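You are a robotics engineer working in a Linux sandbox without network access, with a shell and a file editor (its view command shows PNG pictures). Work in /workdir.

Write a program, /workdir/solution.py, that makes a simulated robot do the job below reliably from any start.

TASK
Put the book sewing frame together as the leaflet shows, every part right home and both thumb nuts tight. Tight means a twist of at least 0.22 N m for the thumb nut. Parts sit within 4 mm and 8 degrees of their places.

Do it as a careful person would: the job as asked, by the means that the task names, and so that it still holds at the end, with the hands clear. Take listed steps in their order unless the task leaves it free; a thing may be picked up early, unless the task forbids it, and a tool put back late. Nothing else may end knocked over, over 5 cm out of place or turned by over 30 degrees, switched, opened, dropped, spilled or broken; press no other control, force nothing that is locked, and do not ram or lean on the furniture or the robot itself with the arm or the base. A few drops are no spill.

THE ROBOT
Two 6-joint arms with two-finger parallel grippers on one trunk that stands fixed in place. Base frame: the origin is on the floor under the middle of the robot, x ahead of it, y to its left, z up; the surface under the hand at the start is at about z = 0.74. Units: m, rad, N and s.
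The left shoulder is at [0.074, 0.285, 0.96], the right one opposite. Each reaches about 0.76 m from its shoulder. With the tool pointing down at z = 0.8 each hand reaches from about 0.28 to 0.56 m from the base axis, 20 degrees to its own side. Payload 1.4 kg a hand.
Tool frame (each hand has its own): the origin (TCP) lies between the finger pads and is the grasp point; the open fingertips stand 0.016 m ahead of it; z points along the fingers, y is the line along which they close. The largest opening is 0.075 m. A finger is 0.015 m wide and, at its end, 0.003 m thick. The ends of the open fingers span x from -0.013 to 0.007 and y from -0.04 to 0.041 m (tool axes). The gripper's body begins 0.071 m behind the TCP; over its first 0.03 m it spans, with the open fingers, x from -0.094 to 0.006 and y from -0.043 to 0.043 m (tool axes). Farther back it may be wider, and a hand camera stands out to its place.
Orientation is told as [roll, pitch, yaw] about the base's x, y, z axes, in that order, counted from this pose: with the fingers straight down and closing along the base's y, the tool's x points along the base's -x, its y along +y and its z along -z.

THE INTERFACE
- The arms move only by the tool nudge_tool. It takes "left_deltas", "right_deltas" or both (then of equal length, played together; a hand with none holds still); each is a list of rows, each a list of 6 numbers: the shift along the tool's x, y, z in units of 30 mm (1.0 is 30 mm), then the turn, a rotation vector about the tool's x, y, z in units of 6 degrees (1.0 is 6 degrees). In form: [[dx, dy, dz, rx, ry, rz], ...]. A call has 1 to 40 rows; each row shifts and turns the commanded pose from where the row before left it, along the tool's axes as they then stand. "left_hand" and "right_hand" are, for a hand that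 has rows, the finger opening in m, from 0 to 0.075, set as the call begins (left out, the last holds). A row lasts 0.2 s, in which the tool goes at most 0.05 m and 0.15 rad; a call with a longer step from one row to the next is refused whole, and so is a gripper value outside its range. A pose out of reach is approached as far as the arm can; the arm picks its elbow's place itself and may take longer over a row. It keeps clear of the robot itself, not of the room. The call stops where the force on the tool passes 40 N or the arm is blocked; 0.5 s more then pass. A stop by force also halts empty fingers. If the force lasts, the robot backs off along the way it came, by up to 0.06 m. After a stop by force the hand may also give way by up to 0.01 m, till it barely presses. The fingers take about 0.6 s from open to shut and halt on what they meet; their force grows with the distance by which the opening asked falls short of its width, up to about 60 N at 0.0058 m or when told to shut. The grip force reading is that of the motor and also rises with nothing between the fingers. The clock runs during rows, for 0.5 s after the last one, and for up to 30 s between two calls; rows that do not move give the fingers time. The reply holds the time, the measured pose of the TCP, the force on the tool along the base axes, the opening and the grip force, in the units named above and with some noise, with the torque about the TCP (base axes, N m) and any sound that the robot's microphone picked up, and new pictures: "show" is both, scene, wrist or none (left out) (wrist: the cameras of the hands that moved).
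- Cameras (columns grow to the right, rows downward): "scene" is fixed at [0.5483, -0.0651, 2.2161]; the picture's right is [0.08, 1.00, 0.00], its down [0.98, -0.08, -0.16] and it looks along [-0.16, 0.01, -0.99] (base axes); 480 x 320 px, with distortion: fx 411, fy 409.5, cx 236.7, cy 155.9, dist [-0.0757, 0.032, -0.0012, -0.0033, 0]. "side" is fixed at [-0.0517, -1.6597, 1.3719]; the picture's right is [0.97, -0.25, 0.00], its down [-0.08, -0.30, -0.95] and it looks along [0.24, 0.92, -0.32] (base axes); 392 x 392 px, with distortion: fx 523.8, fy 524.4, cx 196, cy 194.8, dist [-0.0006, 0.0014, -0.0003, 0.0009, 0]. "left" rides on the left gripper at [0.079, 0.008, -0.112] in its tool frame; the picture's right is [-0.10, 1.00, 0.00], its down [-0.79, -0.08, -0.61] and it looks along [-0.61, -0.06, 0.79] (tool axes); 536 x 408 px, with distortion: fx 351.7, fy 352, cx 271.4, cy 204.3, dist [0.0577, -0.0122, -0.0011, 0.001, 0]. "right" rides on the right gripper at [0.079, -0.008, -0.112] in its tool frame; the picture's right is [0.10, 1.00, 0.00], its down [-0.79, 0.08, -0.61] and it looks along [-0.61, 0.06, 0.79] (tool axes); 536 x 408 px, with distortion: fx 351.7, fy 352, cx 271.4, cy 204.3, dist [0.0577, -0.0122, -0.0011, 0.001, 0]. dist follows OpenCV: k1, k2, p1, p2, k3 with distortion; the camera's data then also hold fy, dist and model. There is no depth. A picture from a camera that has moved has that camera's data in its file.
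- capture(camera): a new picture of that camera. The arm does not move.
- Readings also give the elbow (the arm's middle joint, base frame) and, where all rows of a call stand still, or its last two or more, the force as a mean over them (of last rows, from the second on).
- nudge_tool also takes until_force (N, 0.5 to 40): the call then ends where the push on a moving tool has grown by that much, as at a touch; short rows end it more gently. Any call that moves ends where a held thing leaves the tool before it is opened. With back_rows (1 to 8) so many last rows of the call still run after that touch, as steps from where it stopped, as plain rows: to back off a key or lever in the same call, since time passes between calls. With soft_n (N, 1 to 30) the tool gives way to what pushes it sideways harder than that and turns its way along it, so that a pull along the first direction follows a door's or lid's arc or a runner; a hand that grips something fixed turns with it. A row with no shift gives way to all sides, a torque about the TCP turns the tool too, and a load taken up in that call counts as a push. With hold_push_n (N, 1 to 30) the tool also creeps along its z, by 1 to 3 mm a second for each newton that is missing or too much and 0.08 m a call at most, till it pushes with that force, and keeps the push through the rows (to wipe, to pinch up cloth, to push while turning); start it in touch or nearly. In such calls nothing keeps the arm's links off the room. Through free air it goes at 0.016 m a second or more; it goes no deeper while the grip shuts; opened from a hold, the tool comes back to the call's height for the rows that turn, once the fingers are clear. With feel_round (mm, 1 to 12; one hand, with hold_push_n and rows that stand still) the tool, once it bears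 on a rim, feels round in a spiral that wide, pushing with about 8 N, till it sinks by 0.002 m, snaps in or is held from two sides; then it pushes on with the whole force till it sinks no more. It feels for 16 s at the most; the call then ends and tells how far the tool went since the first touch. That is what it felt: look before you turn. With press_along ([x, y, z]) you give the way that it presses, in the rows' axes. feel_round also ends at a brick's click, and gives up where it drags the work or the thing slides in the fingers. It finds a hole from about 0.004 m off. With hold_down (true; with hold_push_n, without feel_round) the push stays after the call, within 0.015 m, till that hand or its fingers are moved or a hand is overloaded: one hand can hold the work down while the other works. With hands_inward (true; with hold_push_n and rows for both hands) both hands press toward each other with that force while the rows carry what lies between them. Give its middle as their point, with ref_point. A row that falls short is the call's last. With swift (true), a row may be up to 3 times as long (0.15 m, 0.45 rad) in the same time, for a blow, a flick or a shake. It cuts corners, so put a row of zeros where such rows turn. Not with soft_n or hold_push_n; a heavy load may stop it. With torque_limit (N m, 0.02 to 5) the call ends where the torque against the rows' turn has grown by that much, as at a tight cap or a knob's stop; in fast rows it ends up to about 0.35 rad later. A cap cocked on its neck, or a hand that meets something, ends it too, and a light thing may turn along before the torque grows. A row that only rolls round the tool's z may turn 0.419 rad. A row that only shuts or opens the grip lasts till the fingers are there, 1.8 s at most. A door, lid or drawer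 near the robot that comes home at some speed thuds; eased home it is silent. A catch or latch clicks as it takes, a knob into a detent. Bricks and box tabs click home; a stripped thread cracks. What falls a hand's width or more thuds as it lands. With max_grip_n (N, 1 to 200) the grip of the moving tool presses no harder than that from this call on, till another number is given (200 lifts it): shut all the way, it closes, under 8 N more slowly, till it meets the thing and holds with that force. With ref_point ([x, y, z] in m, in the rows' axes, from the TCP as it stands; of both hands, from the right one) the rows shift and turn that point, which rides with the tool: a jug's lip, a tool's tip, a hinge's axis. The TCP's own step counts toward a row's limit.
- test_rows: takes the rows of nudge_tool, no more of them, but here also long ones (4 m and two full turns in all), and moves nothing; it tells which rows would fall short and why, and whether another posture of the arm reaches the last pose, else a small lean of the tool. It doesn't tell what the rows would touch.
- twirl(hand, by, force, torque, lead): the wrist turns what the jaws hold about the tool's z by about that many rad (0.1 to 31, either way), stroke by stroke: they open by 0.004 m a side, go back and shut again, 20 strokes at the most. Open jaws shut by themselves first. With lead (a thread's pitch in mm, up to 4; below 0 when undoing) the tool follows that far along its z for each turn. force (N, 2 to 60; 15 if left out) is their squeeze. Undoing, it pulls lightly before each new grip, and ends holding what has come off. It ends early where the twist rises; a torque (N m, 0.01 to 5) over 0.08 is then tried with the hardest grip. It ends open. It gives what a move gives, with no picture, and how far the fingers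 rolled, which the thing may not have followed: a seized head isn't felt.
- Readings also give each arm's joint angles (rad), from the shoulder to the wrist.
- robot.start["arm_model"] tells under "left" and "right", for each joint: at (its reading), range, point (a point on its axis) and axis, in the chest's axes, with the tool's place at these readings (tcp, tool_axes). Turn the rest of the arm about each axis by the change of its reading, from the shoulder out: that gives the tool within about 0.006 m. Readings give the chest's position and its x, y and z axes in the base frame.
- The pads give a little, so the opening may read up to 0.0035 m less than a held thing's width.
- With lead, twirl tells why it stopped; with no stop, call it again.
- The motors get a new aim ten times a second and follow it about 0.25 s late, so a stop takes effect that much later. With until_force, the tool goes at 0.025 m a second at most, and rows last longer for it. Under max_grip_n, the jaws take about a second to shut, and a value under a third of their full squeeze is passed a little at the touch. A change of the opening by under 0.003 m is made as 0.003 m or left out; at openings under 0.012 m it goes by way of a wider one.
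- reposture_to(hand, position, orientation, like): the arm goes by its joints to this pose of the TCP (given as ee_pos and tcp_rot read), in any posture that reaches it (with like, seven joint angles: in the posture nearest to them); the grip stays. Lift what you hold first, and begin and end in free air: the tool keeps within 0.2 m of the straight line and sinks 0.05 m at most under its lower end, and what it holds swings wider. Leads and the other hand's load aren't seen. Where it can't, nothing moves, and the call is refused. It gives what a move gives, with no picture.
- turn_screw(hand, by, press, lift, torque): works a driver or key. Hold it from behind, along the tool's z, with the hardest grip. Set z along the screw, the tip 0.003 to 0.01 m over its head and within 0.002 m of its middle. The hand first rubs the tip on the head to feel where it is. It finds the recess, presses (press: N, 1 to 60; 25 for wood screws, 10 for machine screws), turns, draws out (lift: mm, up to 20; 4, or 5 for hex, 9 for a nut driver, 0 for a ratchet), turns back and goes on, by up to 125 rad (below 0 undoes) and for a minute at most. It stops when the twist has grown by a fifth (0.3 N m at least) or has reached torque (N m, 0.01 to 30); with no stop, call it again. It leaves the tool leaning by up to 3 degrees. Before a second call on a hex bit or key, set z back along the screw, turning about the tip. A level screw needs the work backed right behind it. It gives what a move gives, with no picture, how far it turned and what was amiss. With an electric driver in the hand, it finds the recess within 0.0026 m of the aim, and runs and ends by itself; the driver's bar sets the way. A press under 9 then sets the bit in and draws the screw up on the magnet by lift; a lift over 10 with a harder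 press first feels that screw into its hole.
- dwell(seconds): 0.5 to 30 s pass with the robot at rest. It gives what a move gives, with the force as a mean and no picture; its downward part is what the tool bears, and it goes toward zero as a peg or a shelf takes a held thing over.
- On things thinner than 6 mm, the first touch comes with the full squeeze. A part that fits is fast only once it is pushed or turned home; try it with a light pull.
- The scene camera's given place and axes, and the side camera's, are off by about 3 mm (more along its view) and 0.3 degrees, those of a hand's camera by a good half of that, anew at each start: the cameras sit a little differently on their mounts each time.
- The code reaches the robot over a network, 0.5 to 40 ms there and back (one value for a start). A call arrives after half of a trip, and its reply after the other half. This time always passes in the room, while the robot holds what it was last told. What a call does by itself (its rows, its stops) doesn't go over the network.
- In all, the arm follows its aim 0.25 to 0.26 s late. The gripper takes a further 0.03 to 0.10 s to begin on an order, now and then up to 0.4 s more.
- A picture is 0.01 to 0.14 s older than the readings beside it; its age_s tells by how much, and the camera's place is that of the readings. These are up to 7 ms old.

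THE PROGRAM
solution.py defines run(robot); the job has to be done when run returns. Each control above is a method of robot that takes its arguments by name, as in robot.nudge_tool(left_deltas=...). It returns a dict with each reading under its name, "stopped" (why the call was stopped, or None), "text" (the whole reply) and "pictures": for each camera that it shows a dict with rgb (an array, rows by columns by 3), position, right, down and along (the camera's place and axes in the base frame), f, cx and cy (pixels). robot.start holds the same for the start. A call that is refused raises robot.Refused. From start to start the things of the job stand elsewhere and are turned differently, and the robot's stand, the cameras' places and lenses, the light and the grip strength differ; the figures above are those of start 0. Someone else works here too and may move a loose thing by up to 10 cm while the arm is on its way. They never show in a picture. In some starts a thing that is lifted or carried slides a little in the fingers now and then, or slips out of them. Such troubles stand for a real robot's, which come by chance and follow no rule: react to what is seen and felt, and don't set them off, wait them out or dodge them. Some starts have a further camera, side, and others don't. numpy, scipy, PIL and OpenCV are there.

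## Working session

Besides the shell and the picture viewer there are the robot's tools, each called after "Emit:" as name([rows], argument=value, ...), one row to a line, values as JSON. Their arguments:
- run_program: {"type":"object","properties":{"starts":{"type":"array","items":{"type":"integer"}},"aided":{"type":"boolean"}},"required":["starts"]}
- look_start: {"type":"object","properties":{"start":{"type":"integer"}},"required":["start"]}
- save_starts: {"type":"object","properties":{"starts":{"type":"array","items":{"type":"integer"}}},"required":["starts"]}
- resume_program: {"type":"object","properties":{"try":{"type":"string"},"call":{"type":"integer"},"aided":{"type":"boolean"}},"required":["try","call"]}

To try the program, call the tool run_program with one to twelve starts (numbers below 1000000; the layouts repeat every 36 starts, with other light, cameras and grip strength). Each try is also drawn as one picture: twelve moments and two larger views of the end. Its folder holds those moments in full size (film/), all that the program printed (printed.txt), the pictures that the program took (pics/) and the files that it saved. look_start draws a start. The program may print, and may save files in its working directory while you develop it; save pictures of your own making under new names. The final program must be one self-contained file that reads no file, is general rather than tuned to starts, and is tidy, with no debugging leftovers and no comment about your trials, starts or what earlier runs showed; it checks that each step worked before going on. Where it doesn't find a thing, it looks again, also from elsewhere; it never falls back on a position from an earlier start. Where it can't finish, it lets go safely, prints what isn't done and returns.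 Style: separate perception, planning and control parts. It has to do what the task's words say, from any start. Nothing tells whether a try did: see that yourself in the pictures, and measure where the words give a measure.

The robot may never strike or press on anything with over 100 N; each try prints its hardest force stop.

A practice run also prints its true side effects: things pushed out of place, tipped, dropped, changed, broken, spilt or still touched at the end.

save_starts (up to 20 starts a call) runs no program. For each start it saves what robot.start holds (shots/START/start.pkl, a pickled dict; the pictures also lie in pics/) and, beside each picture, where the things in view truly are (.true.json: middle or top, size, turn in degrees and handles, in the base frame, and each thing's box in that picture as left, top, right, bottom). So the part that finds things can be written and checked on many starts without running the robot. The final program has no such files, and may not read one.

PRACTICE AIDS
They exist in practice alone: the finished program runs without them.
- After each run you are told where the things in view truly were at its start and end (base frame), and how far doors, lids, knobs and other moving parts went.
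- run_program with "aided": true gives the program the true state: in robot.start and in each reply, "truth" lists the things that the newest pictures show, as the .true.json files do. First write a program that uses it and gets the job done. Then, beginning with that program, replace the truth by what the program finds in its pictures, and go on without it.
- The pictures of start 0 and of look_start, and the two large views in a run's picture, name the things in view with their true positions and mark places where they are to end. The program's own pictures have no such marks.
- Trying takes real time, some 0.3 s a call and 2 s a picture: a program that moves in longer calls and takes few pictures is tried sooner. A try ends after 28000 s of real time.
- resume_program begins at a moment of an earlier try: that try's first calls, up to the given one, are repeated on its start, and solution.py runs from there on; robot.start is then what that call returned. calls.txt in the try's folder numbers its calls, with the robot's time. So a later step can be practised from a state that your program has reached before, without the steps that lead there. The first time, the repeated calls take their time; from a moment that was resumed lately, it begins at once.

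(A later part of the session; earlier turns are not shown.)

```bash
cd /workdir; cat src/b_shapes.py src/c_parts.py
```

```text
# ------------------------------------------------------------------------------------------------------
# Shapes: solids for clearance and occlusion, edges for matching against pictures
# ------------------------------------------------------------------------------------------------------

# For each kind of edge: how log(red, green, blue) falls when it is crossed from the inside out, and how vague its place
# is. The last three take any contrast, and a FAINT edge may well not show at all.
WOOD, SHADED, WALNUT, HOLE, BRASS, TEAL, RED, BLACK, ANY, THREAD, FAINT = range(11)
CONTRASTS = np.array([[1, -1, 0]] * 3 + [[0.33, 0.33, 0.33], [0.5, 0.5, -1], [-1, 0, 1], [1, -1, 0], [0, -1, 0]]
                     + [[0, 0, 0]] * 3, np.float32)
VAGUENESS = np.array([0.3, 1.5, 0.3, 0.2, 0.3, 0.25, 0.25, 0.35, 0.35, 0.7, 0.4]) * MM

Solid = namedtuple("Solid", "centre half round")
Edges = namedtuple("Edges", "points tangents outward kinds")


def spaced(length, step):
    count = max(1, round(length / step))
    return ((np.arange(count) + 0.5) / count - 0.5) * length * 0.9


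class Shape:
    """Boxes and upright cylinders, given in mm. The patch is the part of the surface that has the main colour."""

    opening = None

    def __init__(self, kind, step):
        self.kind, self.step = kind, step * MM
        self.solids = []
        self.corners = np.zeros((0, 15))
        self.rods = np.zeros((0, 5))
        self.surface = np.zeros((0, 3))
        self.patch = np.zeros((0, 3))

    def _edge(self, point, tangent, first, second, kind, bevel=0.0, crease=0):
        """One sample of the edge between two faces with the given normals. crease is its kind where both of them show."""
        row = np.concatenate([point - bevel * (first + second), tangent, first, second, [kind, bevel, crease]])
        self.corners = np.vstack([self.corners, row])
        if kind != HOLE:
            self.surface = np.vstack([self.surface, point])
        if kind == self.kind:
            self.patch = np.vstack([self.patch, point])

    def box(self, centre, size, kind=None, bevel=0.0, crease=ANY, sole=None):
        centre, half = np.array(centre) * MM, np.array(size) * MM / 2
        self.solids.append(Solid(centre, half, False))
        for along, a, b in ((X, Y, Z), (Y, Z, X), (Z, X, Y)):
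            for sign_a, sign_b, t in itertools.product((1, -1), (1, -1), spaced(2 * half @ along, self.step)):
                first, second = sign_a * a, sign_b * b
                self._edge(centre + half * (first + second) + t * along, along, first, second,
                           ((first + second)[2] < 0 and sole) or kind or self.kind, bevel * MM, crease)
        return self

    def cylinder(self, diameter, low, high, kind=None, bevel=0.0, ends=(-1, 1)):
        kind = self.kind if kind is None else kind
        radius, centre, half = diameter * MM / 2, Z * (low + high) * MM / 2, (high - low) * MM / 2
        self.solids.append(Solid(centre, np.array([radius, radius, half]), True))
        for end, out in itertools.product(ends, self._spokes(radius)):
            self._edge(centre + radius * out + end * half * Z, np.cross(Z, out), out, end * Z,
                       ANY if kind == THREAD else kind, bevel * MM, 0 if bevel else FAINT)
        for t in spaced(2 * (half - bevel * MM), self.step):
            self.rods = np.vstack([self.rods, [*(centre + t * Z), radius, kind]])
            self.surface = np.vstack([self.surface, centre + t * Z + radius * np.array([X, -X, Y, -Y])])
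        return self

    def ring(self, diameter, level):
        """A faint crease round a turned part."""
        for out in self._spokes(diameter * MM / 2):
            self._edge((diameter / 2 * out + level * Z) * MM, np.cross(Z, out), out, out, FAINT, crease=FAINT)
        return self

    def prism(self, diameter, height, count):
        """A regular prism with the given diameter over its corners."""
        radius, half, angle = diameter * MM / 2, height * MM / 2, math.pi / count
        self.solids.append(Solid(half * Z, np.array([radius * math.cos(angle)] * 2 + [half]), True))
        for spoke in rot_z(2 * angle * np.arange(count)) @ X:
            before, face = rot_z(np.array([-angle, angle])) @ spoke
            along = np.cross(Z, face)
            for end, t in itertools.product((-1, 1), spaced(2 * radius * math.sin(angle), self.step)):
                self._edge(radius * math.cos(angle) * face + t * along + (1 + end) * half * Z, along, face, end * Z,
                           self.kind, 0.8 * MM)
            for t in spaced(2 * half, self.step):
                self._edge(radius * spoke + (half + t) * Z, Z, before, face, self.kind)
        return self

    def window(self, level, length, height, thickness, kind):
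        """An opening through a plate that stands in the x-z plane."""
        self.opening = Solid(level * MM * Z, np.array([length, thickness + 3, height]) * MM / 2, False)
        for along, out, size, depth in ((X, Z, length, height), (Z, X, height, length)):
            for sign, face, t in itertools.product((1, -1), (Y, -Y), spaced(0.6 * size * MM, self.step)):
                point = t * along + (level * Z + sign * out * depth / 2 + face * thickness / 2) * MM
                self._edge(point, along, face, -sign * out, kind)
                self.corners[-1, 14] = -1
        return self

    def round_hole(self, centre, diameter, face=Z):
        radius = diameter * MM / 2
        for out in self._spokes(radius):
            self._edge(np.array(centre) * MM + radius * out, np.cross(Z, out), face, -out, HOLE)
        return self

    def square_hole(self, centre, length, width, face=Z):
        across = np.cross(face, X)
        for along, out, size, depth in ((X, across, length, width), (across, X, width, length)):
            for sign, t in itertools.product((1, -1), spaced(0.85 * size * MM, min(self.step, 3 * MM))):
                point = np.array(centre) * MM + t * along + sign * out * depth * MM / 2
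                self._edge(point, along, face, -sign * out, HOLE)
        return self

    def middle(self):
        return (self.surface.min(0) + self.surface.max(0)) / 2

    def radius(self):
        return norm(self.surface - self.middle).max() + 0.01

    def _spokes(self, radius):
        count = max(16, round(2 * math.pi * radius / min(self.step, 3 * MM)))
        return [rot_z(2 * math.pi * k / count) @ X for k in range(count)]

    def edges(self, eye):
        """The edge samples that face an eye at this place."""
        c = self.corners
        core, tangent, first, second = c[:, 0:3], c[:, 3:6], c[:, 6:9], c[:, 9:12]
        kind, bevel, crease = c[:, 12].astype(int), c[:, 13:14], c[:, 14].astype(int)
        sight = unit(eye - core)
        a, b = (sight * first).sum(1), (sight * second).sum(1)
        out = unit(np.cross(tangent, sight))
        out *= np.sign((out * (first + second)).sum(1))[:, None]
        rim = (kind == HOLE) & (a > 0.15)
        outline = (kind != HOLE) & (a * b < 0) & ((crease >= 0) | (abs(a) > 0.55))
        inner = (crease > 0) & (np.minimum(a, b) > 0.2)
        points = core + bevel * np.where(inner[:, None], unit(first + second), out)
        out[rim] = second[rim]
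        keep = rim | outline | inner
        found = [(points[keep], tangent[keep], out[keep], np.where(inner, crease, kind)[keep])]
        if len(self.rods):
            centre, radius = self.rods[:, :3], self.rods[:, 3:4]
            level = (eye - centre) * [1, 1, 0]
            near = np.minimum(radius / np.maximum(norm(level), 1e-6)[:, None], 1)
            for sign in (1, -1):
                out = near * unit(level) + sign * np.sqrt(1 - near ** 2) * np.cross(Z, unit(level))
                found.append((centre + radius * out, np.tile(Z, (len(out), 1)), out, self.rods[:, 4].astype(int)))
        return Edges(*(np.concatenate(column) for column in zip(*found)))

    def hides(self, eye, points, grow):
        """Which of the points lie in or behind the shape, grown by a margin."""
        hidden = np.zeros(len(points), bool)
        sight = points - eye
        sight = np.where(abs(sight) < 1e-9, 1e-9, sight)
        for centre, half, is_round in self.solids:
            origin, half = eye - centre, half + grow
            a, b = (-half - origin) / sight, (half - origin) / sight
            enter, leave = np.minimum(a, b).max(1), np.maximum(a, b).min(1)
            if is_round:
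                square = (sight[:, :2] ** 2).sum(1)
                middle = -(sight[:, :2] @ origin[:2]) / square
                chord = np.sqrt(np.maximum(middle ** 2 - (origin[:2] @ origin[:2] - half[0] ** 2) / square, 0))
                enter, leave = np.maximum(enter, middle - chord), np.minimum(leave, middle + chord)
            elif self.opening:
                leave = leave * (abs(points - self.opening.centre) > self.opening.half).any(1)
            hidden |= np.maximum(enter, 0) < np.minimum(leave, 1)
        return hidden


# ------------------------------------------------------------------------------------------------------
# The kit. Each part's frame lies at the middle of its lower end, z up as it sits in the finished frame.
# ------------------------------------------------------------------------------------------------------

POSTS = (-132, 132)
TAPES = (-81, -27, 27, 81)
SLOT_LINE = -40


def bed_shape(holes=True):
    shape = Shape(WOOD, 6).box((0, 0, 13), (320, 150, 26), sole=SHADED)
    for x in POSTS + TAPES if holes else ():
        shape.square_hole((x, SLOT_LINE, 26), *((17, 17) if x in POSTS else (29.4, 5.2)))
    return shape


def stand_shape(outer=0):
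    """A stand in one of its two mirrored forms, or without holes while that is not known."""
    shape = Shape(WALNUT, 5).box((0, 0, 14), (180, 125, 28))
    if outer:
        shape.square_hole((61.5 * outer, 37.5, 28), 17, 17)
        for x in (0, -60.5 * outer):
            shape.square_hole((x, 37.5, 28), 15.6, 5).square_hole((x, -37.5, 28), 29.4, 5.2)
    return shape


def anchor_shape():
    shape = Shape(BRASS, 2).box((0, 0, 17), (28, 4, 34), bevel=0.5, crease=0)
    return shape.window(20.9, 17.7, 9.6, 4, BRASS)


def upright_shape():
    shape = Shape(WOOD, 4).box((0, 0, 9), (16, 16, 18), bevel=0.3, crease=FAINT)
    shape.cylinder(27, 18, 30).ring(21, 36).cylinder(21, 32, 114, ends=()).ring(21, 110).cylinder(27, 116, 128)
    return shape.cylinder(7.4, 128, 180, kind=THREAD, bevel=0.7, ends=(1,))


def collar_shape():
    shape = Shape(TEAL, 2.5).cylinder(30, 0, 20, bevel=1.2)
    return shape.round_hole((0, 0, 20), 8.7).round_hole((0, 0, 0), 8.7, -Z)


def crossbar_shape():
    shape = Shape(WOOD, 5).box((0, 0, 8), (304, 28, 16))
    for z, face in ((16, Z), (0, -Z)):
        for x in POSTS:
            shape.round_hole((x, 0, z), 9.6, face)
        for x in TAPES:
            shape.square_hole((x, 0, z), 15.2, 4.8, face)
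    return shape


def nut_shape():
    return Shape(RED, 2.5).prism(37.4, 18, 8).round_hole((0, 0, 18), 8.7).round_hole((0, 0, 0), 8.7, -Z)


def hanger_shape():
    shape = Shape(BLACK, 2).box((0, 0, 21.25), (13.8, 3.4, 41.5), kind=ANY, bevel=0.4, crease=FAINT)
    return shape.window(8.85, 9, 8.7, 3, ANY).cylinder(19.5, 42, 55.9, bevel=2)


def symmetries(count, height=None):
    """Turns about z, and the same upside down for a part of the given height whose ends are alike."""
    turns = pose(axes=rot_z(2 * math.pi * np.arange(count) / count))
    return turns if height is None else np.concatenate([turns, turns @ pose(height * MM * Z, rot_x(math.pi))])


def askew(*slopes):
    """Lines across a part that lean toward its z axis by these slopes."""
    return unit([side + way * slope * Z for side in (X, Y) for way in (1, -1) for slope in slopes])


# A grip closes along one of its lines on one of its holds, where the pads can bear on a stretch of the part's z axis.
# turns: how often a thing looks the same in a full turn. rests: the tilts about x (and spins about z), in degrees, at
# which it lies still. A part is fitted with its first grip. The others, which have no stretch, only serve to get it
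# out of an awkward place, and it may turn in them.
Grip = namedtuple("Grip", "lines width opening holds stretch risk", defaults=(None, 0))
Kind = namedtuple("Kind", "count shape turns symmetries rests grips")
STANDING, LYING = (0, 0), (90, 0)
ALL_ROUND = rot_z(np.arange(12) * 15 * DEG) @ X
KINDS = {
    "bed": Kind(1, bed_shape(holes=False), 2, symmetries(2), [STANDING], []),
    "stand": Kind(2, stand_shape(), 2, symmetries(2), [STANDING], []),
    "crossbar": Kind(1, crossbar_shape(), 2, symmetries(2, 16), [STANDING],
                     [Grip([Y], 0.028, 0.042, [(x, 0, 8) for x in (0, -20, 20, -40, 40)], (0, 16))]),
    "upright": Kind(2, upright_shape(), 4, symmetries(4), [LYING, (90, 30), (90, 60), STANDING],
                    [Grip(ALL_ROUND, 0.027, 0.041, [(0, 0, 121)], (115, 128))]),
    "collar": Kind(2, collar_shape(), 16, symmetries(16, 20), [STANDING, LYING],
                   [Grip(ALL_ROUND, 0.03, 0.044, [(0, 0, 10)], (0, 20))]),
    "nut": Kind(2, nut_shape(), 8, symmetries(16, 18), [STANDING, LYING], [Grip(ALL_ROUND, 0.036, 0.05, [(0, 0, 9)], (0, 18))]),
    "anchor": Kind(4, anchor_shape(), 2, symmetries(2), [LYING, STANDING],
                   [Grip([X], 0.028, 0.037, [(0, 0, 28), (0, 0, 19)], (0, 34)), Grip([Z], 0.034, 0.046, [(0, 0, 17)])]),
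    "hanger": Kind(4, hanger_shape(), 2, symmetries(2), [(79, 0), (86, 90), STANDING, (180, 0)],
                   [Grip(ALL_ROUND, 0.02, 0.032, [(0, 0, 50)], (42, 56)),
                    Grip(askew(0.2, 0.55), 0.014, 0.044, [(0, 0, 27)], risk=2),
                    Grip(askew(0.85, 1.2, 1.6), 0.014, 0.066, [(0, 0, 28)], risk=2.3),
                    Grip(askew(0.5, 0.9), 0.022, 0.036, [(0, 0, 47)], risk=4.5),
                    Grip([Z], 0.056, 0.068, [(0, 0, 28)], risk=3)]),
}

# A seat's place along the slot line and above the bed's underside, how far the part slides to get there, and the
# kind of thing that takes it. The steps stand in the leaflet's order.
Seat = namedtuple("Seat", "kind x level depth base")
STEPS = [[Seat("anchor", x, 14, 12, "bed") for x in (27, 81, -27, -81)],
         [Seat("upright", x, 8, 18, "bed") for x in POSTS],
         [Seat("collar", x, 136, 52, "upright") for x in POSTS[::-1]],
         [Seat("crossbar", 0, 156, 32, "bed")],
         [Seat("nut", x, 179, 9, "upright") for x in POSTS],
         [Seat("hanger", x, 130, 42, "crossbar") for x in TAPES[::-1]]]
SEATS = [seat for step in STEPS for seat in step]

# A tight nut's height on its upright, the angle from the start of the thread to there, and the torque to tighten it
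# with: the 0.22 N m of the task and a margin for how roughly the arm feels it.
NUT_TIGHT, NUT_TURNS, NUT_TORQUE = 0.164, 6 * 2 * math.pi, 0.35
NUT_GRIP = KINDS["nut"].grips[0]


def seat_on_bed(seat):
    return pose(np.array([seat.x, SLOT_LINE, seat.level]) * MM)


def stand_load(outer):
    """What a stand carries at the start, and where. Its two forms mirror each other."""
    places = (("collar", 61.5, -35.6, 28), ("upright", 61.5, 37.5, 10), ("anchor", 0, -37.5, 16),
              ("anchor", -60.5, -37.5, 16))
    return [(kind, pose(np.array([outer * x, y, z]) * MM)) for kind, x, y, z in places]


# One finger in tool axes, y counted outward from its pad: two convex pieces and the outline that the camera sees.
FINGER_END = np.array([[6.5, 0, 16], [6.5, 2.8, 16], [-7.5, 0, 14], [-7.5, 2.8, 14]]) * MM
FINGER_KNEE = np.array([[6.5, 0, -12], [6.5, 7.5, -12], [-29, 0, -12], [-29, 7.5, -12]]) * MM
FINGER_ROOT = np.array([[6.7, 0, -56], [6.7, 25, -56], [-72, 0, -56], [-72, 25, -56]]) * MM
FINGER_OUTLINE = np.array([[[6.2, 2.65, 15.5], [6.3, 7.45, -11.9]], [[6.3, 7.45, -11.9], [6.6, 21.2, -45.8]],
                           [[5.0, 0.2, 16.05], [-7.5, -0.25, 13.85]], [[-7.5, -0.25, 13.85], [-45.2, 1.65, -30.7]],
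                           [[5.7, 1.55, 15.75], [5.5, 1.3, 15.85]]]) * MM
WIDEST = 0.075


def hand_balls(opening):
    """Balls (x, y, z, radius) in tool axes that stand for a hand with its camera, in groups of 14."""
    rings = [FINGER_END + t * (FINGER_KNEE - FINGER_END) for t in (0, 0.2, 0.45, 0.7)]
    rings += [FINGER_KNEE + t * (FINGER_ROOT - FINGER_KNEE) for t in (0, 0.25, 0.5, 0.75, 1)]
    rings[-1] = rings[-1] - np.outer([0, 0, 1, 1], 0.016 * X)
    finger = np.vstack([np.linspace(ring[k], ring[k + 2], 7) for ring in rings for k in (0, 1)])
    radii = 0.1 * np.maximum(-finger[:, 2] - 0.012, 0)
    finger = np.column_stack([finger + np.outer(opening / 2 - radii * (finger[:, 1] > 0), Y), radii])
    body = [[x, y, -0.08, 0.021] for x in np.linspace(-0.08, -0.008, 4) for y in np.linspace(-0.024, 0.024, 7)]
    camera = [[x, 0, -0.124, 0.016] for x in np.linspace(-0.01, 0.07, 9)] + [[0.086, y, -0.121, 0.022] for y in (-0.008, 0.008)]
    motors = [[-0.044, 0, z, 0.04] for z in (-0.115, -0.145, -0.175)]
    return np.vstack([finger, finger * [1, -1, 1, 1], body, camera, motors]).reshape(-1, 14, 4)


def arm_balls(kinematics, q):
    """14 balls in base axes that stand for an arm from its shoulder to its wrist."""
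    places, axes = kinematics.frames(q)
    knee = places[2] + axes[2] @ [-0.06, 0, 0.03]
    centres = [places[1] + t * (places[2] - places[1]) for t in np.linspace(0.2, 1, 5)]
    centres += [knee + t * (places[3] - knee) for t in np.linspace(0, 1, 8)]
    centres = np.stack(centres + [places[4] + axes[3] @ [-0.06, 0, 0]], -2)
    return np.concatenate([centres, np.full(centres.shape[:-1] + (1,), 0.048)], -1)


def placed_balls(tool, balls):
    centres = apply(tool, balls.reshape(-1, 4)[:, :3]).reshape(tool.shape[:-2] + balls.shape[:-1] + (3,))
    return np.concatenate([centres, np.broadcast_to(balls[..., 3:], centres.shape[:-1] + (1,))], -1)
```

```bash
cd /workdir; cat src/g_bench.py
```

```text
# ------------------------------------------------------------------------------------------------------
# Finding things on the table
# ------------------------------------------------------------------------------------------------------

TABLE_LEVEL = 0.74
FURNITURE = ("bed", "stand")
HALF_TURN = pose(axes=rot_z(math.pi))
LEAFLET, LEAFLET_LEAN = Shape(ANY, 1000).box((0, 0, 160), (4, 420, 330)), pose(axes=rot_y(35 * DEG))

# What makes wood and red things stand out from the table in log(red, green, blue), even in a coarse picture.
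HUES = {WOOD: (2, -1, 0), WALNUT: (1, -1, 0), RED: (1.2, -1, 0)}

# Each material's log(red / green) and log(blue / green) from close by, and how much they vary.
TINTS = {WOOD: ((0.29, -0.38), (0.14, 0.2)), WALNUT: ((0.33, -0.23), (0.15, 0.16)), BRASS: ((0.3, -1.0), (0.25, 0.55)),
         TEAL: ((-0.37, 0.05), (0.2, 0.14)), RED: ((0.85, -0.12), (0.38, 0.2)), BLACK: ((0.02, 0), (0.17, 0.17))}

# How far a part may be off in its seat, in its own axes, and may shift in the fingers at a touch, in the tool's.
SEATED_PLAY = {"anchor": spread((0.5, 0.5, 0.1), (2, 0.3, 1.5)), "upright": spread((0.4, 0.4, 0.1), (0.2, 0.2, 1)),
               "collar": spread((0.3, 0.3, 0.1), 0), "crossbar": spread((0.5, 0.5, 0.1), (0.2, 0.1, 0.2)),
               "nut": spread((0.3, 0.3, 0.1), (1, 1, 15)), "hanger": spread((0.5, 0.5, 0.1), (0.5, 0.5, 2))}
SWAY = {"upright": spread(0, (1, 1, 0.5)), "crossbar": spread((1.5, 0, 0), (1, 0, 0.5))}
IN_HAND_PLAY = spread((0.3, 0.05, 0.3), (0.1, 1.5, 0.1))


def resting(kind, tilt, spin=0):
    """A thing's pose as it lies on the plane z = 0."""
    axes = rot_x(tilt * DEG) @ rot_z(spin * DEG)
    return pose(-(KINDS[kind].shape.surface @ axes[2]).min() * Z, axes)


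def level_frame(thing):
    """The base's axes at a thing's middle, in the thing's own frame."""
    return pose(thing.shape.middle, thing.pose()[:3, :3].T)


def middle_of(thing):
    return apply(thing.pose(), thing.shape.middle)


def sight_range(shape):
    return 0.38 + 2 * shape.radius


def hull(pixels):
    return cv2.convexHull(np.asarray(pixels, np.float32).reshape(-1, 2))[:, 0]


def centroid(polygon):
    moments = cv2.moments(polygon)
    return np.array([moments["m10"], moments["m01"]]) / moments["m00"] if moments["m00"] > 1 else polygon.mean(0)


def overlap(a, b):
    shared = cv2.intersectConvexConvex(a, b)[0]
    return shared / max(cv2.contourArea(a) + cv2.contourArea(b) - shared, 1e-6)


def on_level(picture, pixels, level):
    lens = picture.camera.pose()
    rays = picture.rays(pixels) @ lens[:3, :3].T
    return lens[:3, 3] + rays * ((level - lens[2, 3]) / np.minimum(rays[:, 2:], -0.05))


def silhouette(picture, seen):
    """The outline of points in the camera's axes, cut off at the picture's border."""
    return hull(np.clip(picture.project(seen), 0, picture.size - 1))


class Bench:
    """The things on the table, as far as the pictures have shown them."""

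    # The share of a thing's edges that has to be found in a picture: at first, and at the least.
    CLEAR_MATCH, FAIR_MATCH = 0.67, 0.55

    def __init__(self, world, arms, eyes):
        self.world, self.arms, self.eyes = world, arms, eyes
        self.things = {kind: [Node(world, kind, spec.shape) for _ in range(spec.count)] for kind, spec in KINDS.items()}
        self.bed = self.things["bed"][0]
        self.level, self.outline, self.leaflet = TABLE_LEVEL, None, None
        self.unread = self.things["bed"] + self.things["stand"]
        self.demand = self.CLEAR_MATCH

    def knows(self, thing):
        return thing in self.world.things

    def lose(self, thing):
        if self.knows(thing):
            self.world.hand_over(thing, None)
            self.world.things.remove(thing)

    def take_up(self, part, arm, grip):
        """Notes that a part is in a hand, whose fingers have centred it between them."""
        self.world.hand_over(part, arm.hand)
        arm.held, arm.hold, tool = part, grip, inverse(part.local)
        self.world.loosen(part, spread((0.6, 3, 0.6), 0 if grip.stretch else 8), tool)
        self.world.loosen(part, spread(0, (2.5, 2.5, 2.5 if part.pose()[2, 2] > 0.9 else 7)), pose(tool[:3, 3]))
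        points = (np.outer(grip.stretch, Z) if grip.stretch else np.array(grip.holds)) * MM
        if len(grip.lines) == 1:
            points = np.vstack([points, points[0] + 0.02 * np.cross(Z, grip.lines[0])])
        rows = np.hstack([np.tile(tool[:3, 1], (len(points), 1)), np.cross(points, tool[:3, 1])])
        self.world.constrain(part, arm.hand, rows, -apply(part.local, points)[:, 1], 0.25 * MM)

    def missing(self):
        """The kinds of which something has yet to be found."""
        waiting = [kind for kind, _ in stand_load(1)] if self.unread else []
        return [kind for kind, things in self.things.items() if kind not in waiting and not all(map(self.knows, things))]

    def inset(self, points):
        """How far points lie inside the table's outline."""
        inward = unit(np.roll(self.outline, -1, 0) - self.outline) @ [[0, 1], [-1, 0]]
        return (points[..., :2] @ inward.T - (self.outline * inward).sum(1)).min(-1)

    def floor(self, point):
        """The level of what lies under a point."""
        for thing in filter(self.knows, self.things["bed"] + self.things["stand"]):
            top = thing.shape.solids[0].half
            if (abs(apply(inverse(thing.pose()), point)) < top)[:2].all():
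                return self.level + 2 * top[2]
        return self.level

    def overlook(self):
        """Finds the table and the large things with the scene camera. Returns places where something else lies."""
        picture = self.eyes.take("scene")
        if self.outline is None:
            self._find_table(picture)
        for kind in ("bed", "stand", "crossbar"):
            for thing in self._discover(picture, kind, np.inf):
                self.world.loosen(thing, spread((3, 3, 0), (0, 0, 1.2)))
        return [place for _, place in self._blobs(picture, "nut")]

    def look(self, arm):
        """Takes a picture with a hand camera. Tells for each thing whether it was found; None if out of view."""
        picture = self.eyes.take(arm.side)
        eye = picture.camera.pose()[:3, 3]
        near = [thing for thing in self.world.things if norm(middle_of(thing) - eye) < sight_range(thing.shape)]
        seen = {thing: self._follow(picture, thing) for thing in sorted(near, key=lambda thing: -thing.shape.radius)}
        for thing in filter(seen.get, self.unread[:]):
            (self._read_bed if thing is self.bed else self._read_stand)(picture, thing)
        for kind in self.missing():
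            seen.update((thing, True) for thing in self._discover(picture, kind, sight_range(KINDS[kind].shape)))
        return seen

    def _follow(self, picture, thing):
        """Corrects the world by a thing's edges, with a wider search where they do not fit. Tells whether it was found."""
        match = self.eyes.fit(picture, thing).best()
        if match is None:
            return None
        if match.share < 0.75:
            kept = self.world.covariance.copy()
            self._unsettle(thing)
            self.world.loosen(picture.camera.parent, spread(1.5, 0.4) * (not picture.placed))
            wider = self.eyes.fit(picture, thing).best(least=25)
            demand = self.CLEAR_MATCH if thing.parent is None and thing.name not in FURNITURE else self.FAIR_MATCH
            if wider and wider.share > max(demand, match.share + 0.1) and wider.score > match.score + 8:
                match = wider
            else:
                self.world.covariance = kept
        if match.share > 0.5:
            self.world.absorb(thing, picture.camera, match)
            picture.placed |= match.count > 60 and thing.parent is not picture.camera.parent
        return bool(match.share > 0.5)

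    def _unsettle(self, thing):
        """Allows that a thing has slid on the table or in the fingers, or that it has swayed in its seat."""
        if thing.parent is None:
            self.world.loosen(thing, spread((6, 6, 0), (0, 0, min(10, 0.4 / thing.shape.radius))), level_frame(thing))
        elif thing.parent.shape is None:
            self.world.loosen(thing, spread((5, 0.3, 8), (0.5, 10, 0.5)), inverse(thing.local))
        else:
            self.world.loosen(thing, SEATED_PLAY[thing.name])
            self.sway((thing, thing.parent), 1.2)

    def sway(self, things, degrees):
        """Allows that the uprights or the crossbar among these things have tipped about the tenons."""
        for thing in things:
            if thing.name in SWAY and thing.parent and thing.parent.shape:
                up, level = thing.pose()[2, :3], thing.pose()[2, 3]
                self.world.loosen(thing, SWAY[thing.name] * degrees ** 2, pose((self.level + 0.02 - level) * up))

    def _find_table(self, picture):
        """Finds the outline of the green table top and the leaflet that stands on it."""
        green = picture.logs(1) @ np.float32([-0.7, 1, -0.3])
        green = cv2.morphologyEx((green > 0.5 * np.percentile(green, 88)).astype(np.uint8), cv2.MORPH_OPEN, np.ones((3, 3)))
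        contours = cv2.findContours(green, cv2.RETR_EXTERNAL, cv2.CHAIN_APPROX_SIMPLE)[0]
        self.outline = hull(on_level(picture, max(contours, key=cv2.contourArea), self.level)[:, :2]).astype(float)
        blue = cv2.dilate(picture.logs(1)[..., 2], np.ones((3, 3)))
        paper = (1 - green) * np.clip((blue - np.median(blue[green > 0])) / 0.4, 0, 1)
        looks = cv2.GaussianBlur(np.dstack([paper, green]).astype(np.float32), (0, 0), 1.5)
        face = [(0.7 * z, y, z) for y in np.linspace(-0.195, 0.195, 7) for z in (0.012, 0.07, 0.14, 0.22)]
        around = [(-0.012, y, 0) for y in np.linspace(-0.2, 0.2, 7)] + [(0.004, y, 0) for y in (-0.24, -0.225, 0.225, 0.24)]
        chance, back = np.random.default_rng(0), inverse(picture.camera.pose())
        best, scope = np.array([[0.7, 0, 0]]), np.array([0.3, 0.5, 0.9])
        for count in (20000, 200, 100, 50):
            tries = (best + scope * chance.uniform(-1, 1, (count, len(best), 3))).reshape(-1, 3)
            poses = pose(tries * [1, 1, 0] + self.level * Z, rot_z(tries[:, 2]))
            values = sample(looks, picture.project(apply(back @ poses, np.array(face + around))))
            scores = values[:, :len(face), 0].mean(1) + values[:, len(face):, 1].mean(1)
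            order = np.argsort(-scores * (self.inset(apply(poses, 0.1 * X)) > 0))
            best, scope, self.leaflet = tries[order[:30]], scope / 6, poses[order[0]]

    def _read_bed(self, picture, bed):
        """Finds out along which side of the bed its slots are."""
        plain, bed.shape, scores = bed.shape, bed_shape(), []
        for _ in range(2):
            match = self.eyes.fit(picture, bed).best()
            scores.append(match.score if match else 0)
            self.world.relabel(bed, HALF_TURN)
        if scores[1] > scores[0]:
            self.world.relabel(bed, HALF_TURN)
        if abs(scores[0] - scores[1]) > 20:
            self.unread.remove(bed)
        else:
            bed.shape = plain

    def _read_stand(self, picture, stand):
        """Finds out which way round a stand is, and so where its parts are."""
        def load(turn, outer):
            parts = []
            for kind, local in stand_load(outer):
                parts.append(next(part for part in self.things[kind] if not self.knows(part)))
                self.world.put(parts[-1], stand, turn @ local, SEATED_PLAY[kind] + spread((0.5, 0.5, 0), 0))
            return parts

        options = []
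        for form in itertools.product(KINDS["stand"].symmetries, (1, -1)):
            parts = load(*form)
            matches = [self.eyes.fit(picture, part).best() for part in parts]
            options.append((sum(match.share for match in matches if match), form))
            for part in parts:
                self.lose(part)
                part.local = np.eye(4)
        (second, _), (best, form) = sorted(options, key=lambda option: option[0])[-2:]
        if best > max(1.5, second + 0.7):
            self.unread.remove(stand)
            self.world.relabel(stand, form[0])
            stand.shape = stand_shape(form[1])
            for part in load(np.eye(4), form[1]):
                self._follow(picture, part)

    def _unexplained(self, picture, known):
        """A mask of where a picture shows the table, or things on it that are not among the known ones."""
        back = inverse(picture.camera.pose())
        grid = np.stack(np.meshgrid(*(np.arange(2, size, 4) for size in picture.size)), -1)
        places = on_level(picture, grid, self.level + 0.01)
        free = self.inset(places) > -0.025
        if picture.camera.name in self.arms:
            free &= ~LEAFLET.hides(*(apply(inverse(self.leaflet @ LEAFLET_LEAN), p) for p in (inverse(back)[:3, 3], places)), 0.008)
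        mask = cv2.resize(free.reshape(grid.shape[:2]).astype(np.uint8), picture.size.tolist()) * (1 - picture.covered)
        for seen in (apply(back @ thing.pose(), thing.shape.surface) for thing in known):
            if (seen[:, 2] > 0.02).any():
                outline = np.round(hull(picture.project(seen[seen[:, 2] > 0.02]))).astype(np.int32)
                cv2.polylines(cv2.fillConvexPoly(mask, outline, 0), [outline], True, 0, 3)
        return mask

    def _regions(self, picture, material):
        """Masks of where a material shows, from generous ones to strict ones."""
        if picture.camera.name not in self.arms:
            mask, hue = self._unexplained(picture, self.world.things), picture.logs(1) @ np.float32(HUES[material])
            return [mask * (hue > level) for level in np.linspace(*np.percentile(hue[mask > 0], [40, 100]), 14)[2:-1]]
        alike = [thing for thing in self.world.things if material in (WOOD, WALNUT) or thing.name not in FURNITURE]
        mask, logs, (tint, scope) = self._unexplained(picture, alike), picture.logs(1.5), TINTS[material]
        strangeness = norm((logs[..., ::2] - logs[..., 1:2] - tint) / scope)
        return [mask * (strangeness < level) for level in np.linspace(1.1, 0.6, 6)]

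    def _blobs(self, picture, kind):
        """Outlines and places of the patches that have a kind's colour and about its size, the boldest first."""
        spec, back, blobs = KINDS[kind], inverse(picture.camera.pose()), []
        sides = np.sort(np.ptp(spec.shape.surface, axis=0))
        least = np.min([np.sort(np.ptp(apply(resting(kind, *rest), spec.shape.patch)[:, :2], axis=0)) for rest in spec.rests], 0)
        for region in self._regions(picture, spec.shape.kind):
            for contour in cv2.findContours(region, cv2.RETR_LIST, cv2.CHAIN_APPROX_SIMPLE)[0]:
                area, outline = -cv2.contourArea(contour, True), hull(contour)
                if area < max(3, 0.6 * cv2.contourArea(outline)):
                    continue
                place = on_level(picture, centroid(outline), self.level + 0.027 + sides[0] / 2)[0]
                place = on_level(picture, centroid(outline), self.floor(place) + sides[0] / 2)[0]
                scale = picture.focal[0] / apply(back, place)[2]
                length = max(cv2.minAreaRect(outline)[1]) / scale
                if 0.4 * least.prod() < area / scale ** 2 < 2 * sides[1:].prod() and 0.65 * least[1] < length < 1.6 * sides[2]:
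                    same = next((b for b in blobs if norm(b[0][1] - place) < 0.4 * sides[1:].mean()), None)
                    if same is None:
                        blobs.append(same := [])
                    same.append((outline, place))
        return [same[len(same) // 2] for same in sorted(blobs, key=len, reverse=True)[:8]]

    def _guesses(self, picture, kind, outline, place, former):
        """The resting poses in which a thing would fill a patch's outline, turned as little as may be from the former."""
        spec, back, guesses = KINDS[kind], inverse(picture.camera.pose()), [(0, None)]
        above = on_level(picture, centroid(outline), self.level + 0.035)[0]
        patches = {len(points): points for points in (spec.shape.patch, spec.shape.surface)}.values()
        for rest, floor, patch in itertools.product(spec.rests, {self.level, self.floor(above)}, patches):
            span = math.pi / (spec.turns if rest[0] % 180 == 0 else 1)
            for yaw in heading(former) + np.arange(-span, span, min(0.26, 0.016 / spec.shape.radius)):
                placed = pose(axes=rot_z(yaw)) @ resting(kind, *rest)
                middle = apply(placed, patch).mean(0)
                placed[:3, 3] += [*(place - middle)[:2], floor]
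                for _ in range(3):
                    drawn = silhouette(picture, apply(back @ placed, patch))
                    wanted, got = on_level(picture, [centroid(outline), centroid(drawn)], floor + middle[2])
                    placed[:3, 3] += wanted - got
                if floor in (self.level, self.floor(apply(placed, spec.shape.middle))):
                    guesses.append((overlap(drawn, outline), placed))
        enough = max(0.4, max(share for share, _ in guesses) - 0.012 / spec.shape.radius - 0.02)
        return [placed for share, placed in guesses if share >= enough]

    def _discover(self, picture, kind, within):
        """Fits the missing things of a kind to the patches of a picture, and returns those that were found."""
        lost, found = [thing for thing in self.things[kind] if not self.knows(thing)], []
        for outline, place in self._blobs(picture, kind) if lost else ():
            thing = min(lost, key=lambda thing: norm(middle_of(thing) - place), default=None)
            fresh = all(norm(middle_of(other) - place) > 0.5 * other.shape.radius for other in found)
            whole = picture.shows(picture.rays(outline + 3 * unit(outline - centroid(outline))), 0).all()
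            near = norm(place - picture.camera.pose()[:3, 3]) < within
            if thing and fresh and whole and near and self._identify(picture, thing, outline, place):
                lost.remove(thing)
                found.append(thing)
        return found

    def _identify(self, picture, thing, outline, place):
        """Tries to fit a thing to a patch: at rest, or leaning on something where that fits far better."""
        def suppose(placed, covariance):
            self.world.put(thing, None, placed, spread(0, (0, 0, 2 * (thing.name == "hanger"))))
            self.world.loosen(thing, covariance, level_frame(thing))
            return self.eyes.fit(picture, thing)

        def in_view(placed):
            return self.eyes.unhidden(picture, apply(placed, thing.shape.surface), (thing,)).mean() > 0.8

        def sunk(placed):
            points = apply(placed, thing.shape.surface)
            return ((points[:, 2] < self.level - 0.003) & (self.inset(points) > 0.01)).any()

        former, size, close, tries = thing.local, thing.shape.radius, picture.camera.name in self.arms, []
        seed = spread((2 + 15 * size, 2 + 15 * size, 0), (0, 0, min(8, 0.4 / size)))
        demand = self.demand if close else self.FAIR_MATCH
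        guesses = [guess for guess in self._guesses(picture, thing.name, outline, place, former) if not close or in_view(guess)]
        guesses.sort(key=lambda guess: -suppose(guess, seed).promise())
        for lean in (spread(0, 0), spread((0, 0, 3), (10, 10, 0)))[:1 + (close and thing.name not in FURNITURE)]:
            for guess in guesses[:3]:
                match = suppose(guess, seed + lean).best(least=25)
                if match and match.share > demand + 0.08 * lean.any() and not (lean.any() and sunk(guess @ from_twist(match.twist))):
                    tries.append((match.score - 0.15 * match.count * lean.any(), guess, lean, match))
        if not tries:
            self.lose(thing)
            thing.local = former
            return False
        _, guess, lean, match = max(tries, key=lambda entry: entry[0])
        suppose(guess, spread((20, 20, 0), (0, 0, 10)) + lean)
        self.world.absorb(thing, picture.camera, match)
        return True
```

```bash
cd /workdir; cat src/d_vision.py src/f_eyes.py
```

```text
# ======================================================================================================
# Perception
# ======================================================================================================

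Match = namedtuple("Match", "twist information share count score")


def sample(image, pixels):
    flat = np.ascontiguousarray(pixels.reshape(-1, pixels.shape[-2], 2), np.float32)
    values = cv2.remap(image, flat, None, cv2.INTER_LINEAR, borderMode=cv2.BORDER_REPLICATE)
    return values.reshape(pixels.shape[:-1] + image.shape[2:])


class Picture:
    """One picture with its lens. Points are given in the camera's axes."""

    def __init__(self, camera, data):
        self.camera = camera
        self.rgb = np.asarray(data["rgb"], np.float32)
        self.size = np.array(self.rgb.shape[1::-1])
        self.focal = np.array([data["f"], data.get("fy", data["f"])], float)
        self.centre = np.array([data["cx"], data["cy"]], float)
        self.distortion = np.array(data.get("dist", np.zeros(5)), float)
        self.covered = np.zeros(self.rgb.shape[:2], np.uint8)
        self.placed = False
        self._logs = {}

    def logs(self, blur):
        if blur not in self._logs:
            self._logs[blur] = np.log(cv2.GaussianBlur(self.rgb, (0, 0), blur) + 6)
        return self._logs[blur]

    def project(self, points):
        depth = np.maximum(points[..., 2], 1e-3)
        x, y = points[..., 0] / depth, points[..., 1] / depth
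        k1, k2, p1, p2, k3 = self.distortion
        r = np.minimum(x * x + y * y, 1.6)
        gain = 1 + r * (k1 + r * (k2 + r * k3)) + 2 * np.clip(p1 * y + p2 * x, -0.05, 0.05)
        return np.stack([x * gain + p2 * r, y * gain + p1 * r], -1) * self.focal + self.centre

    def rays(self, pixels):
        lens = np.array([[self.focal[0], 0, self.centre[0]], [0, self.focal[1], self.centre[1]], [0, 0, 1]])
        flat = cv2.undistortPoints(np.array(pixels, float).reshape(-1, 1, 2), lens, self.distortion)[:, 0]
        return np.column_stack([flat, np.ones(len(flat))])

    def shows(self, points, border=3):
        """Which points fall inside the picture and are not behind the camera's own hand."""
        pixels = self.project(points)
        inside = (points[..., 2] > 0.03) & ((pixels > border) & (pixels < self.size - 1 - border)).all(-1)
        column, row = np.round(pixels[inside]).astype(int).T
        inside[inside] = self.covered[row, column] == 0
        return inside


class EdgeFit:
    """Finds the pose near a guess at which a shape's edges lie on those of a picture."""

    EDGE_NOISE = 0.3
    INDEPENDENT_SAMPLES = 60
    SHARED_ERROR = 0.7

    def __init__(self, picture, visible_edges, guess, covariance):
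        self.picture, self.visible_edges, self.guess = picture, visible_edges, guess
        self.covariance = covariance + np.diag([1e-10] * 3 + [1e-8] * 3)
        self.prior = np.linalg.inv(self.covariance)

    def promise(self):
        """A quick measure of how well the guess may turn out."""
        edges = self.visible_edges(self.guess)
        return self._starts(edges)[0][0] * len(edges.points) ** 0.5 if len(edges.points) else 0

    def best(self, least=14):
        edges = self.visible_edges(self.guess)
        if len(edges.points) < least:
            return None
        matches = [self._refine(twist, reach, least) for _, twist, reach in self._starts(edges)]
        return max(filter(None, matches), key=lambda match: match.score, default=None)

    def _drawn(self, edges, twist):
        """The pixels of the edges, their outward normals, and the pixels' change with the twist."""
        placed = self.guess @ from_twist(twist)
        step, points = 1e-5, edges.points
        moves = [edges.tangents, edges.outward, X, Y, Z] + [np.cross(axis, points) for axis in (X, Y, Z)]
        pixels = self.picture.project(apply(placed, np.array([points] + [points + step * m for m in moves])))
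        change = (pixels[1:] - pixels[0]) / step
        normals = unit(change[0][:, ::-1] * [1, -1])
        normals *= np.where((normals * change[1]).sum(1) < 0, -1, 1)[:, None]
        return pixels[0], normals, change[2:].transpose(1, 2, 0)

    def _contrast(self, kinds, pixels, normals, blur):
        """From -1 to 1, how much the picture looks like each edge at these pixels."""
        logs, reach = self.picture.logs(blur), normals * (0.7 + blur)
        fall = sample(logs, pixels - reach) - sample(logs, pixels + reach)
        plain = 0.7 * np.tanh((norm(fall) - 0.08 * (kinds == FAINT)) / 0.4)
        return np.where(kinds >= ANY, plain, np.tanh((fall * CONTRASTS[kinds]).sum(-1) / 0.25))

    def _starts(self, edges):
        """A few distinct twists that look promising, drawn from the prior, each with a score and a search range."""
        pixels, normals, change = self._drawn(edges, np.zeros(6))
        root = np.linalg.cholesky(self.covariance)
        spread = math.sqrt(((change @ root) ** 2).sum((1, 2)).mean())
        if spread < 1.2:
            return [(self._contrast(edges.kinds, pixels[None], normals, 1).mean(), np.zeros(6), 3)]
        some = slice(None, None, len(pixels) // 160 + 1)
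        pixels, normals, change, kinds = pixels[some], normals[some], change[some], edges.kinds[some]
        blur = 1 if spread < 5 else 2 if spread < 14 else 4
        draws = np.random.default_rng(0).normal(size=(int(min(4000, 150 * spread)), 6)) * 1.3
        draws[0] = 0
        twists = draws @ root.T
        moved = pixels + np.tensordot(twists, change, (1, 2))
        scores = self._contrast(kinds, moved, normals, blur).mean(1) - 0.002 * (draws ** 2).sum(1)
        starts, floor = [], scores.max() - 0.4 * abs(scores.max())
        while len(starts) < 5 and scores.max() >= floor:
            k = scores.argmax()
            starts.append((scores[k], twists[k], 2 + 2 * blur))
            scores[norm(moved - moved[k]).mean(1) < 1 + 1.5 * blur] = -np.inf
        return starts

    def _offsets(self, kinds, pixels, normals, reach):
        """How far outward the picture's edge lies from each sample, and how sure that is."""
        steps = np.arange(-reach - 1.5, reach + 1.51, 0.5)
        line = pixels + steps[:, None, None] * normals
        along = normals[:, ::-1] * [1, -1]
        profile = sum(sample(self.picture.rgb, line + k * along) for k in (-1, 0, 1)) / 3
        profile -= 0.7 * profile.mean(-1, keepdims=True) * (kinds == WOOD)[:, None]
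        slope = norm(gaussian_filter1d(profile, 1.4, axis=0, order=1, mode="nearest")) * 2
        peak = (slope >= np.roll(slope, 1, 0)) & (slope > np.roll(slope, -1, 0)) & (abs(steps) <= reach)[:, None]
        sure = np.clip(self._contrast(kinds, line, normals, 0.7) * 2 - 0.2, 0, 1) * np.clip(slope / 3 - 0.5, 0, 1)
        appeal = peak * sure * np.sqrt(slope) * np.exp(-(steps[:, None] / reach) ** 2)
        k, n = appeal[1:-1].argmax(0) + 1, np.arange(len(pixels))
        before, at, after = slope[k - 1, n], slope[k, n], slope[k + 1, n]
        fine = np.clip(0.25 * (before - after) / np.minimum(before - 2 * at + after, -1e-6), -0.5, 0.5)
        return steps[k] + fine, (sure * peak)[k, n]

    @staticmethod
    def _stretches(kinds, normals):
        """For each fairly straight stretch of edge, which samples belong to it. They share a part of their error."""
        sectors = np.floor(np.arctan2(*normals.T) / (math.pi / 4) + 0.5) % 8
        numbers = np.cumsum(np.diff(8 * kinds + sectors, prepend=-1) != 0)
        return numbers == np.unique(numbers)[:, None]

    def _refine(self, twist, reach, least):
        for turn, reach in enumerate([reach, reach, max(3, reach // 2), 3, 2.5, 2.5]):
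            if turn % 2 == 0:
                edges = self.visible_edges(self.guess @ from_twist(twist))
                if len(edges.points) < least:
                    return None
            pixels, normals, change = self._drawn(edges, twist)
            rows = (change * normals[:, :, None]).sum(1)
            offsets, sure = self._offsets(edges.kinds, pixels, normals, reach)
            trust = min(1.0, self.INDEPENDENT_SAMPLES / max(sure.sum(), 1)) / self.EDGE_NOISE ** 2
            blur = VAGUENESS[edges.kinds] * norm(rows[:, :3])
            vague, biases = np.hypot(1, blur), self._stretches(edges.kinds, normals) * self.SHARED_ERROR * blur
            for scale in (reach / 2, reach / 3, reach / 4):
                weights = trust * sure / (vague + (offsets / scale) ** 2 / vague) ** 2
                weighted = weights * (rows.T - (rows.T * weights) @ biases.T / (1 + biases ** 2 @ weights) @ biases)
                information = weighted @ rows
                step = np.linalg.solve(information + self.prior, weighted @ offsets - self.prior @ twist)
                twist, offsets = twist + step, offsets - rows @ step
        due = np.where(edges.kinds == FAINT, 0.3, 1)
        hits = sure * np.exp(-(offsets / (0.85 * vague)) ** 4)
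        score = hits.sum() - 0.3 * due.sum() - 0.3 * twist @ self.prior @ twist
        return Match(twist, information, hits @ due / due.sum(), len(sure), score)


# ------------------------------------------------------------------------------------------------------
# Following known things in pictures
# ------------------------------------------------------------------------------------------------------


def camera_pose(data):
    left, _, right = np.linalg.svd(np.array([data["right"], data["down"], data["along"]], float).T)
    return pose(data["position"], left @ right)


def subset(edges, keep):
    return Edges(*(column[keep] for column in edges))


class Eyes:
    def __init__(self, robot, world, arms):
        self.robot, self.world, self.arms = robot, world, arms
        self.cameras = {}
        for name, data in robot.start["pictures"].items():
            camera = self.cameras[name] = Node(world, name)
            if name in arms:
                mount = inverse(read_tool(robot.start, name)) @ camera_pose(data)
                world.put(camera, arms[name].hand, mount, spread(1.8, 0.2))
                self.check_mount(self.picture(name, data))
            else:
                world.put(camera, None, camera_pose(data), spread((3, 3, 6), 0.3))

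    def take(self, name):
        return self.picture(name, self.robot.capture(camera=name)["pictures"][name])

    def picture(self, name, data):
        picture = Picture(self.cameras[name], data)
        if name in self.arms:
            pieces = [np.array([[0.007, y, z] for y in (-0.08, 0.08) for z in (-0.065, -0.1)])]
            for rings, sign in itertools.product(((FINGER_END, FINGER_KNEE), (FINGER_KNEE, FINGER_ROOT)), (1, -1)):
                piece = np.vstack(rings + (() if rings[0] is FINGER_END else (FINGER_ROOT - 0.012 * Z,)))
                pieces.append((piece + Y * self.arms[name].opening / 2) * [1, sign, 1])
            for piece in pieces:
                pixels = picture.project(apply(inverse(picture.camera.local), piece))
                cv2.fillConvexPoly(picture.covered, cv2.convexHull(np.round(pixels).astype(np.int32)), 1)
            picture.covered = cv2.dilate(picture.covered, np.ones((5, 5), np.uint8))
        return picture

    def check_mount(self, picture):
        """Corrects a hand camera's mount by the outline of the fingers."""
        arm, camera = self.arms[picture.camera.name], picture.camera
        points = np.vstack([np.linspace(a, b, 12)[2:-2] for a, b in FINGER_OUTLINE]) + Y * arm.opening / 2
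        tangents = np.repeat(unit(FINGER_OUTLINE[:, 1] - FINGER_OUTLINE[:, 0]), 8, axis=0)
        points, tangents = (np.vstack([half, half * [1, -1, 1]]) for half in (points, tangents))
        edges = Edges(points, tangents, np.cross(tangents, X), np.full(len(points), ANY))
        match = EdgeFit(picture, lambda _: edges, inverse(camera.local), self.world.doubt(arm.hand, camera)).best()
        if match and match.share > 0.4:
            self.world.absorb(arm.hand, camera, match)

    def unhidden(self, picture, points, ignore=()):
        """Which points, in base axes, the picture should show."""
        lens = picture.camera.pose()
        eye = lens[:3, 3]
        seen = picture.shows(apply(inverse(lens), points))
        if not seen.any():
            return seen
        lines, depth = unit(points - eye), norm(points - eye)
        for other in self.world.things:
            if other in ignore:
                continue
            placed = other.pose()
            middle = apply(placed, other.shape.middle) - eye
            if (norm(np.cross(lines[seen], middle)) < other.shape.radius).any():
                back = inverse(placed)
                seen &= ~other.shape.hides(apply(back, eye), apply(back, points - 0.004 * lines), 0.7 * MM)
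        for name, arm in self.arms.items():
            if name != picture.camera.name:
                balls = arm.balls()
                along = np.clip(lines @ (balls[:, :3] - eye).T, 0, depth[:, None])
                apart = norm(eye + along[..., None] * lines[:, None] - balls[:, :3])
                seen &= (apart > balls[:, 3] + 0.006).all(1)
        return seen

    def fit(self, picture, thing, doubt=None):
        """Sets up the fit of a thing to a picture, starting from where it is believed to be."""
        lens, shape, guess = picture.camera.pose(), thing.shape, thing.pose()
        doubt = self.world.doubt(thing, picture.camera) if doubt is None else doubt

        def visible_edges(seen_as):
            eye = inverse(seen_as)[:3, 3]
            edges = shape.edges(eye)
            edges = subset(edges, picture.shows(apply(seen_as, edges.points)))
            edges = subset(edges, ~shape.hides(eye, edges.points + 0.001 * edges.outward, -0.15 * MM))
            edges = subset(edges, self.unhidden(picture, apply(guess, edges.points), (thing,)))
            beyond = eye + 30 * (edges.points + 0.001 * edges.outward - eye)
            kinds = edges.kinds.copy()
            for other in self.world.things if shape.kind == WOOD else ():
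                if other.shape.kind in (WOOD, WALNUT):
                    back = np.eye(4) if other is thing else inverse(other.pose()) @ guess
                    kinds[other.shape.hides(apply(back, eye), apply(back, beyond), 0) & (kinds == WOOD)] = FAINT
            return edges._replace(kinds=kinds)

        return EdgeFit(picture, visible_edges, inverse(lens) @ guess, doubt)
```

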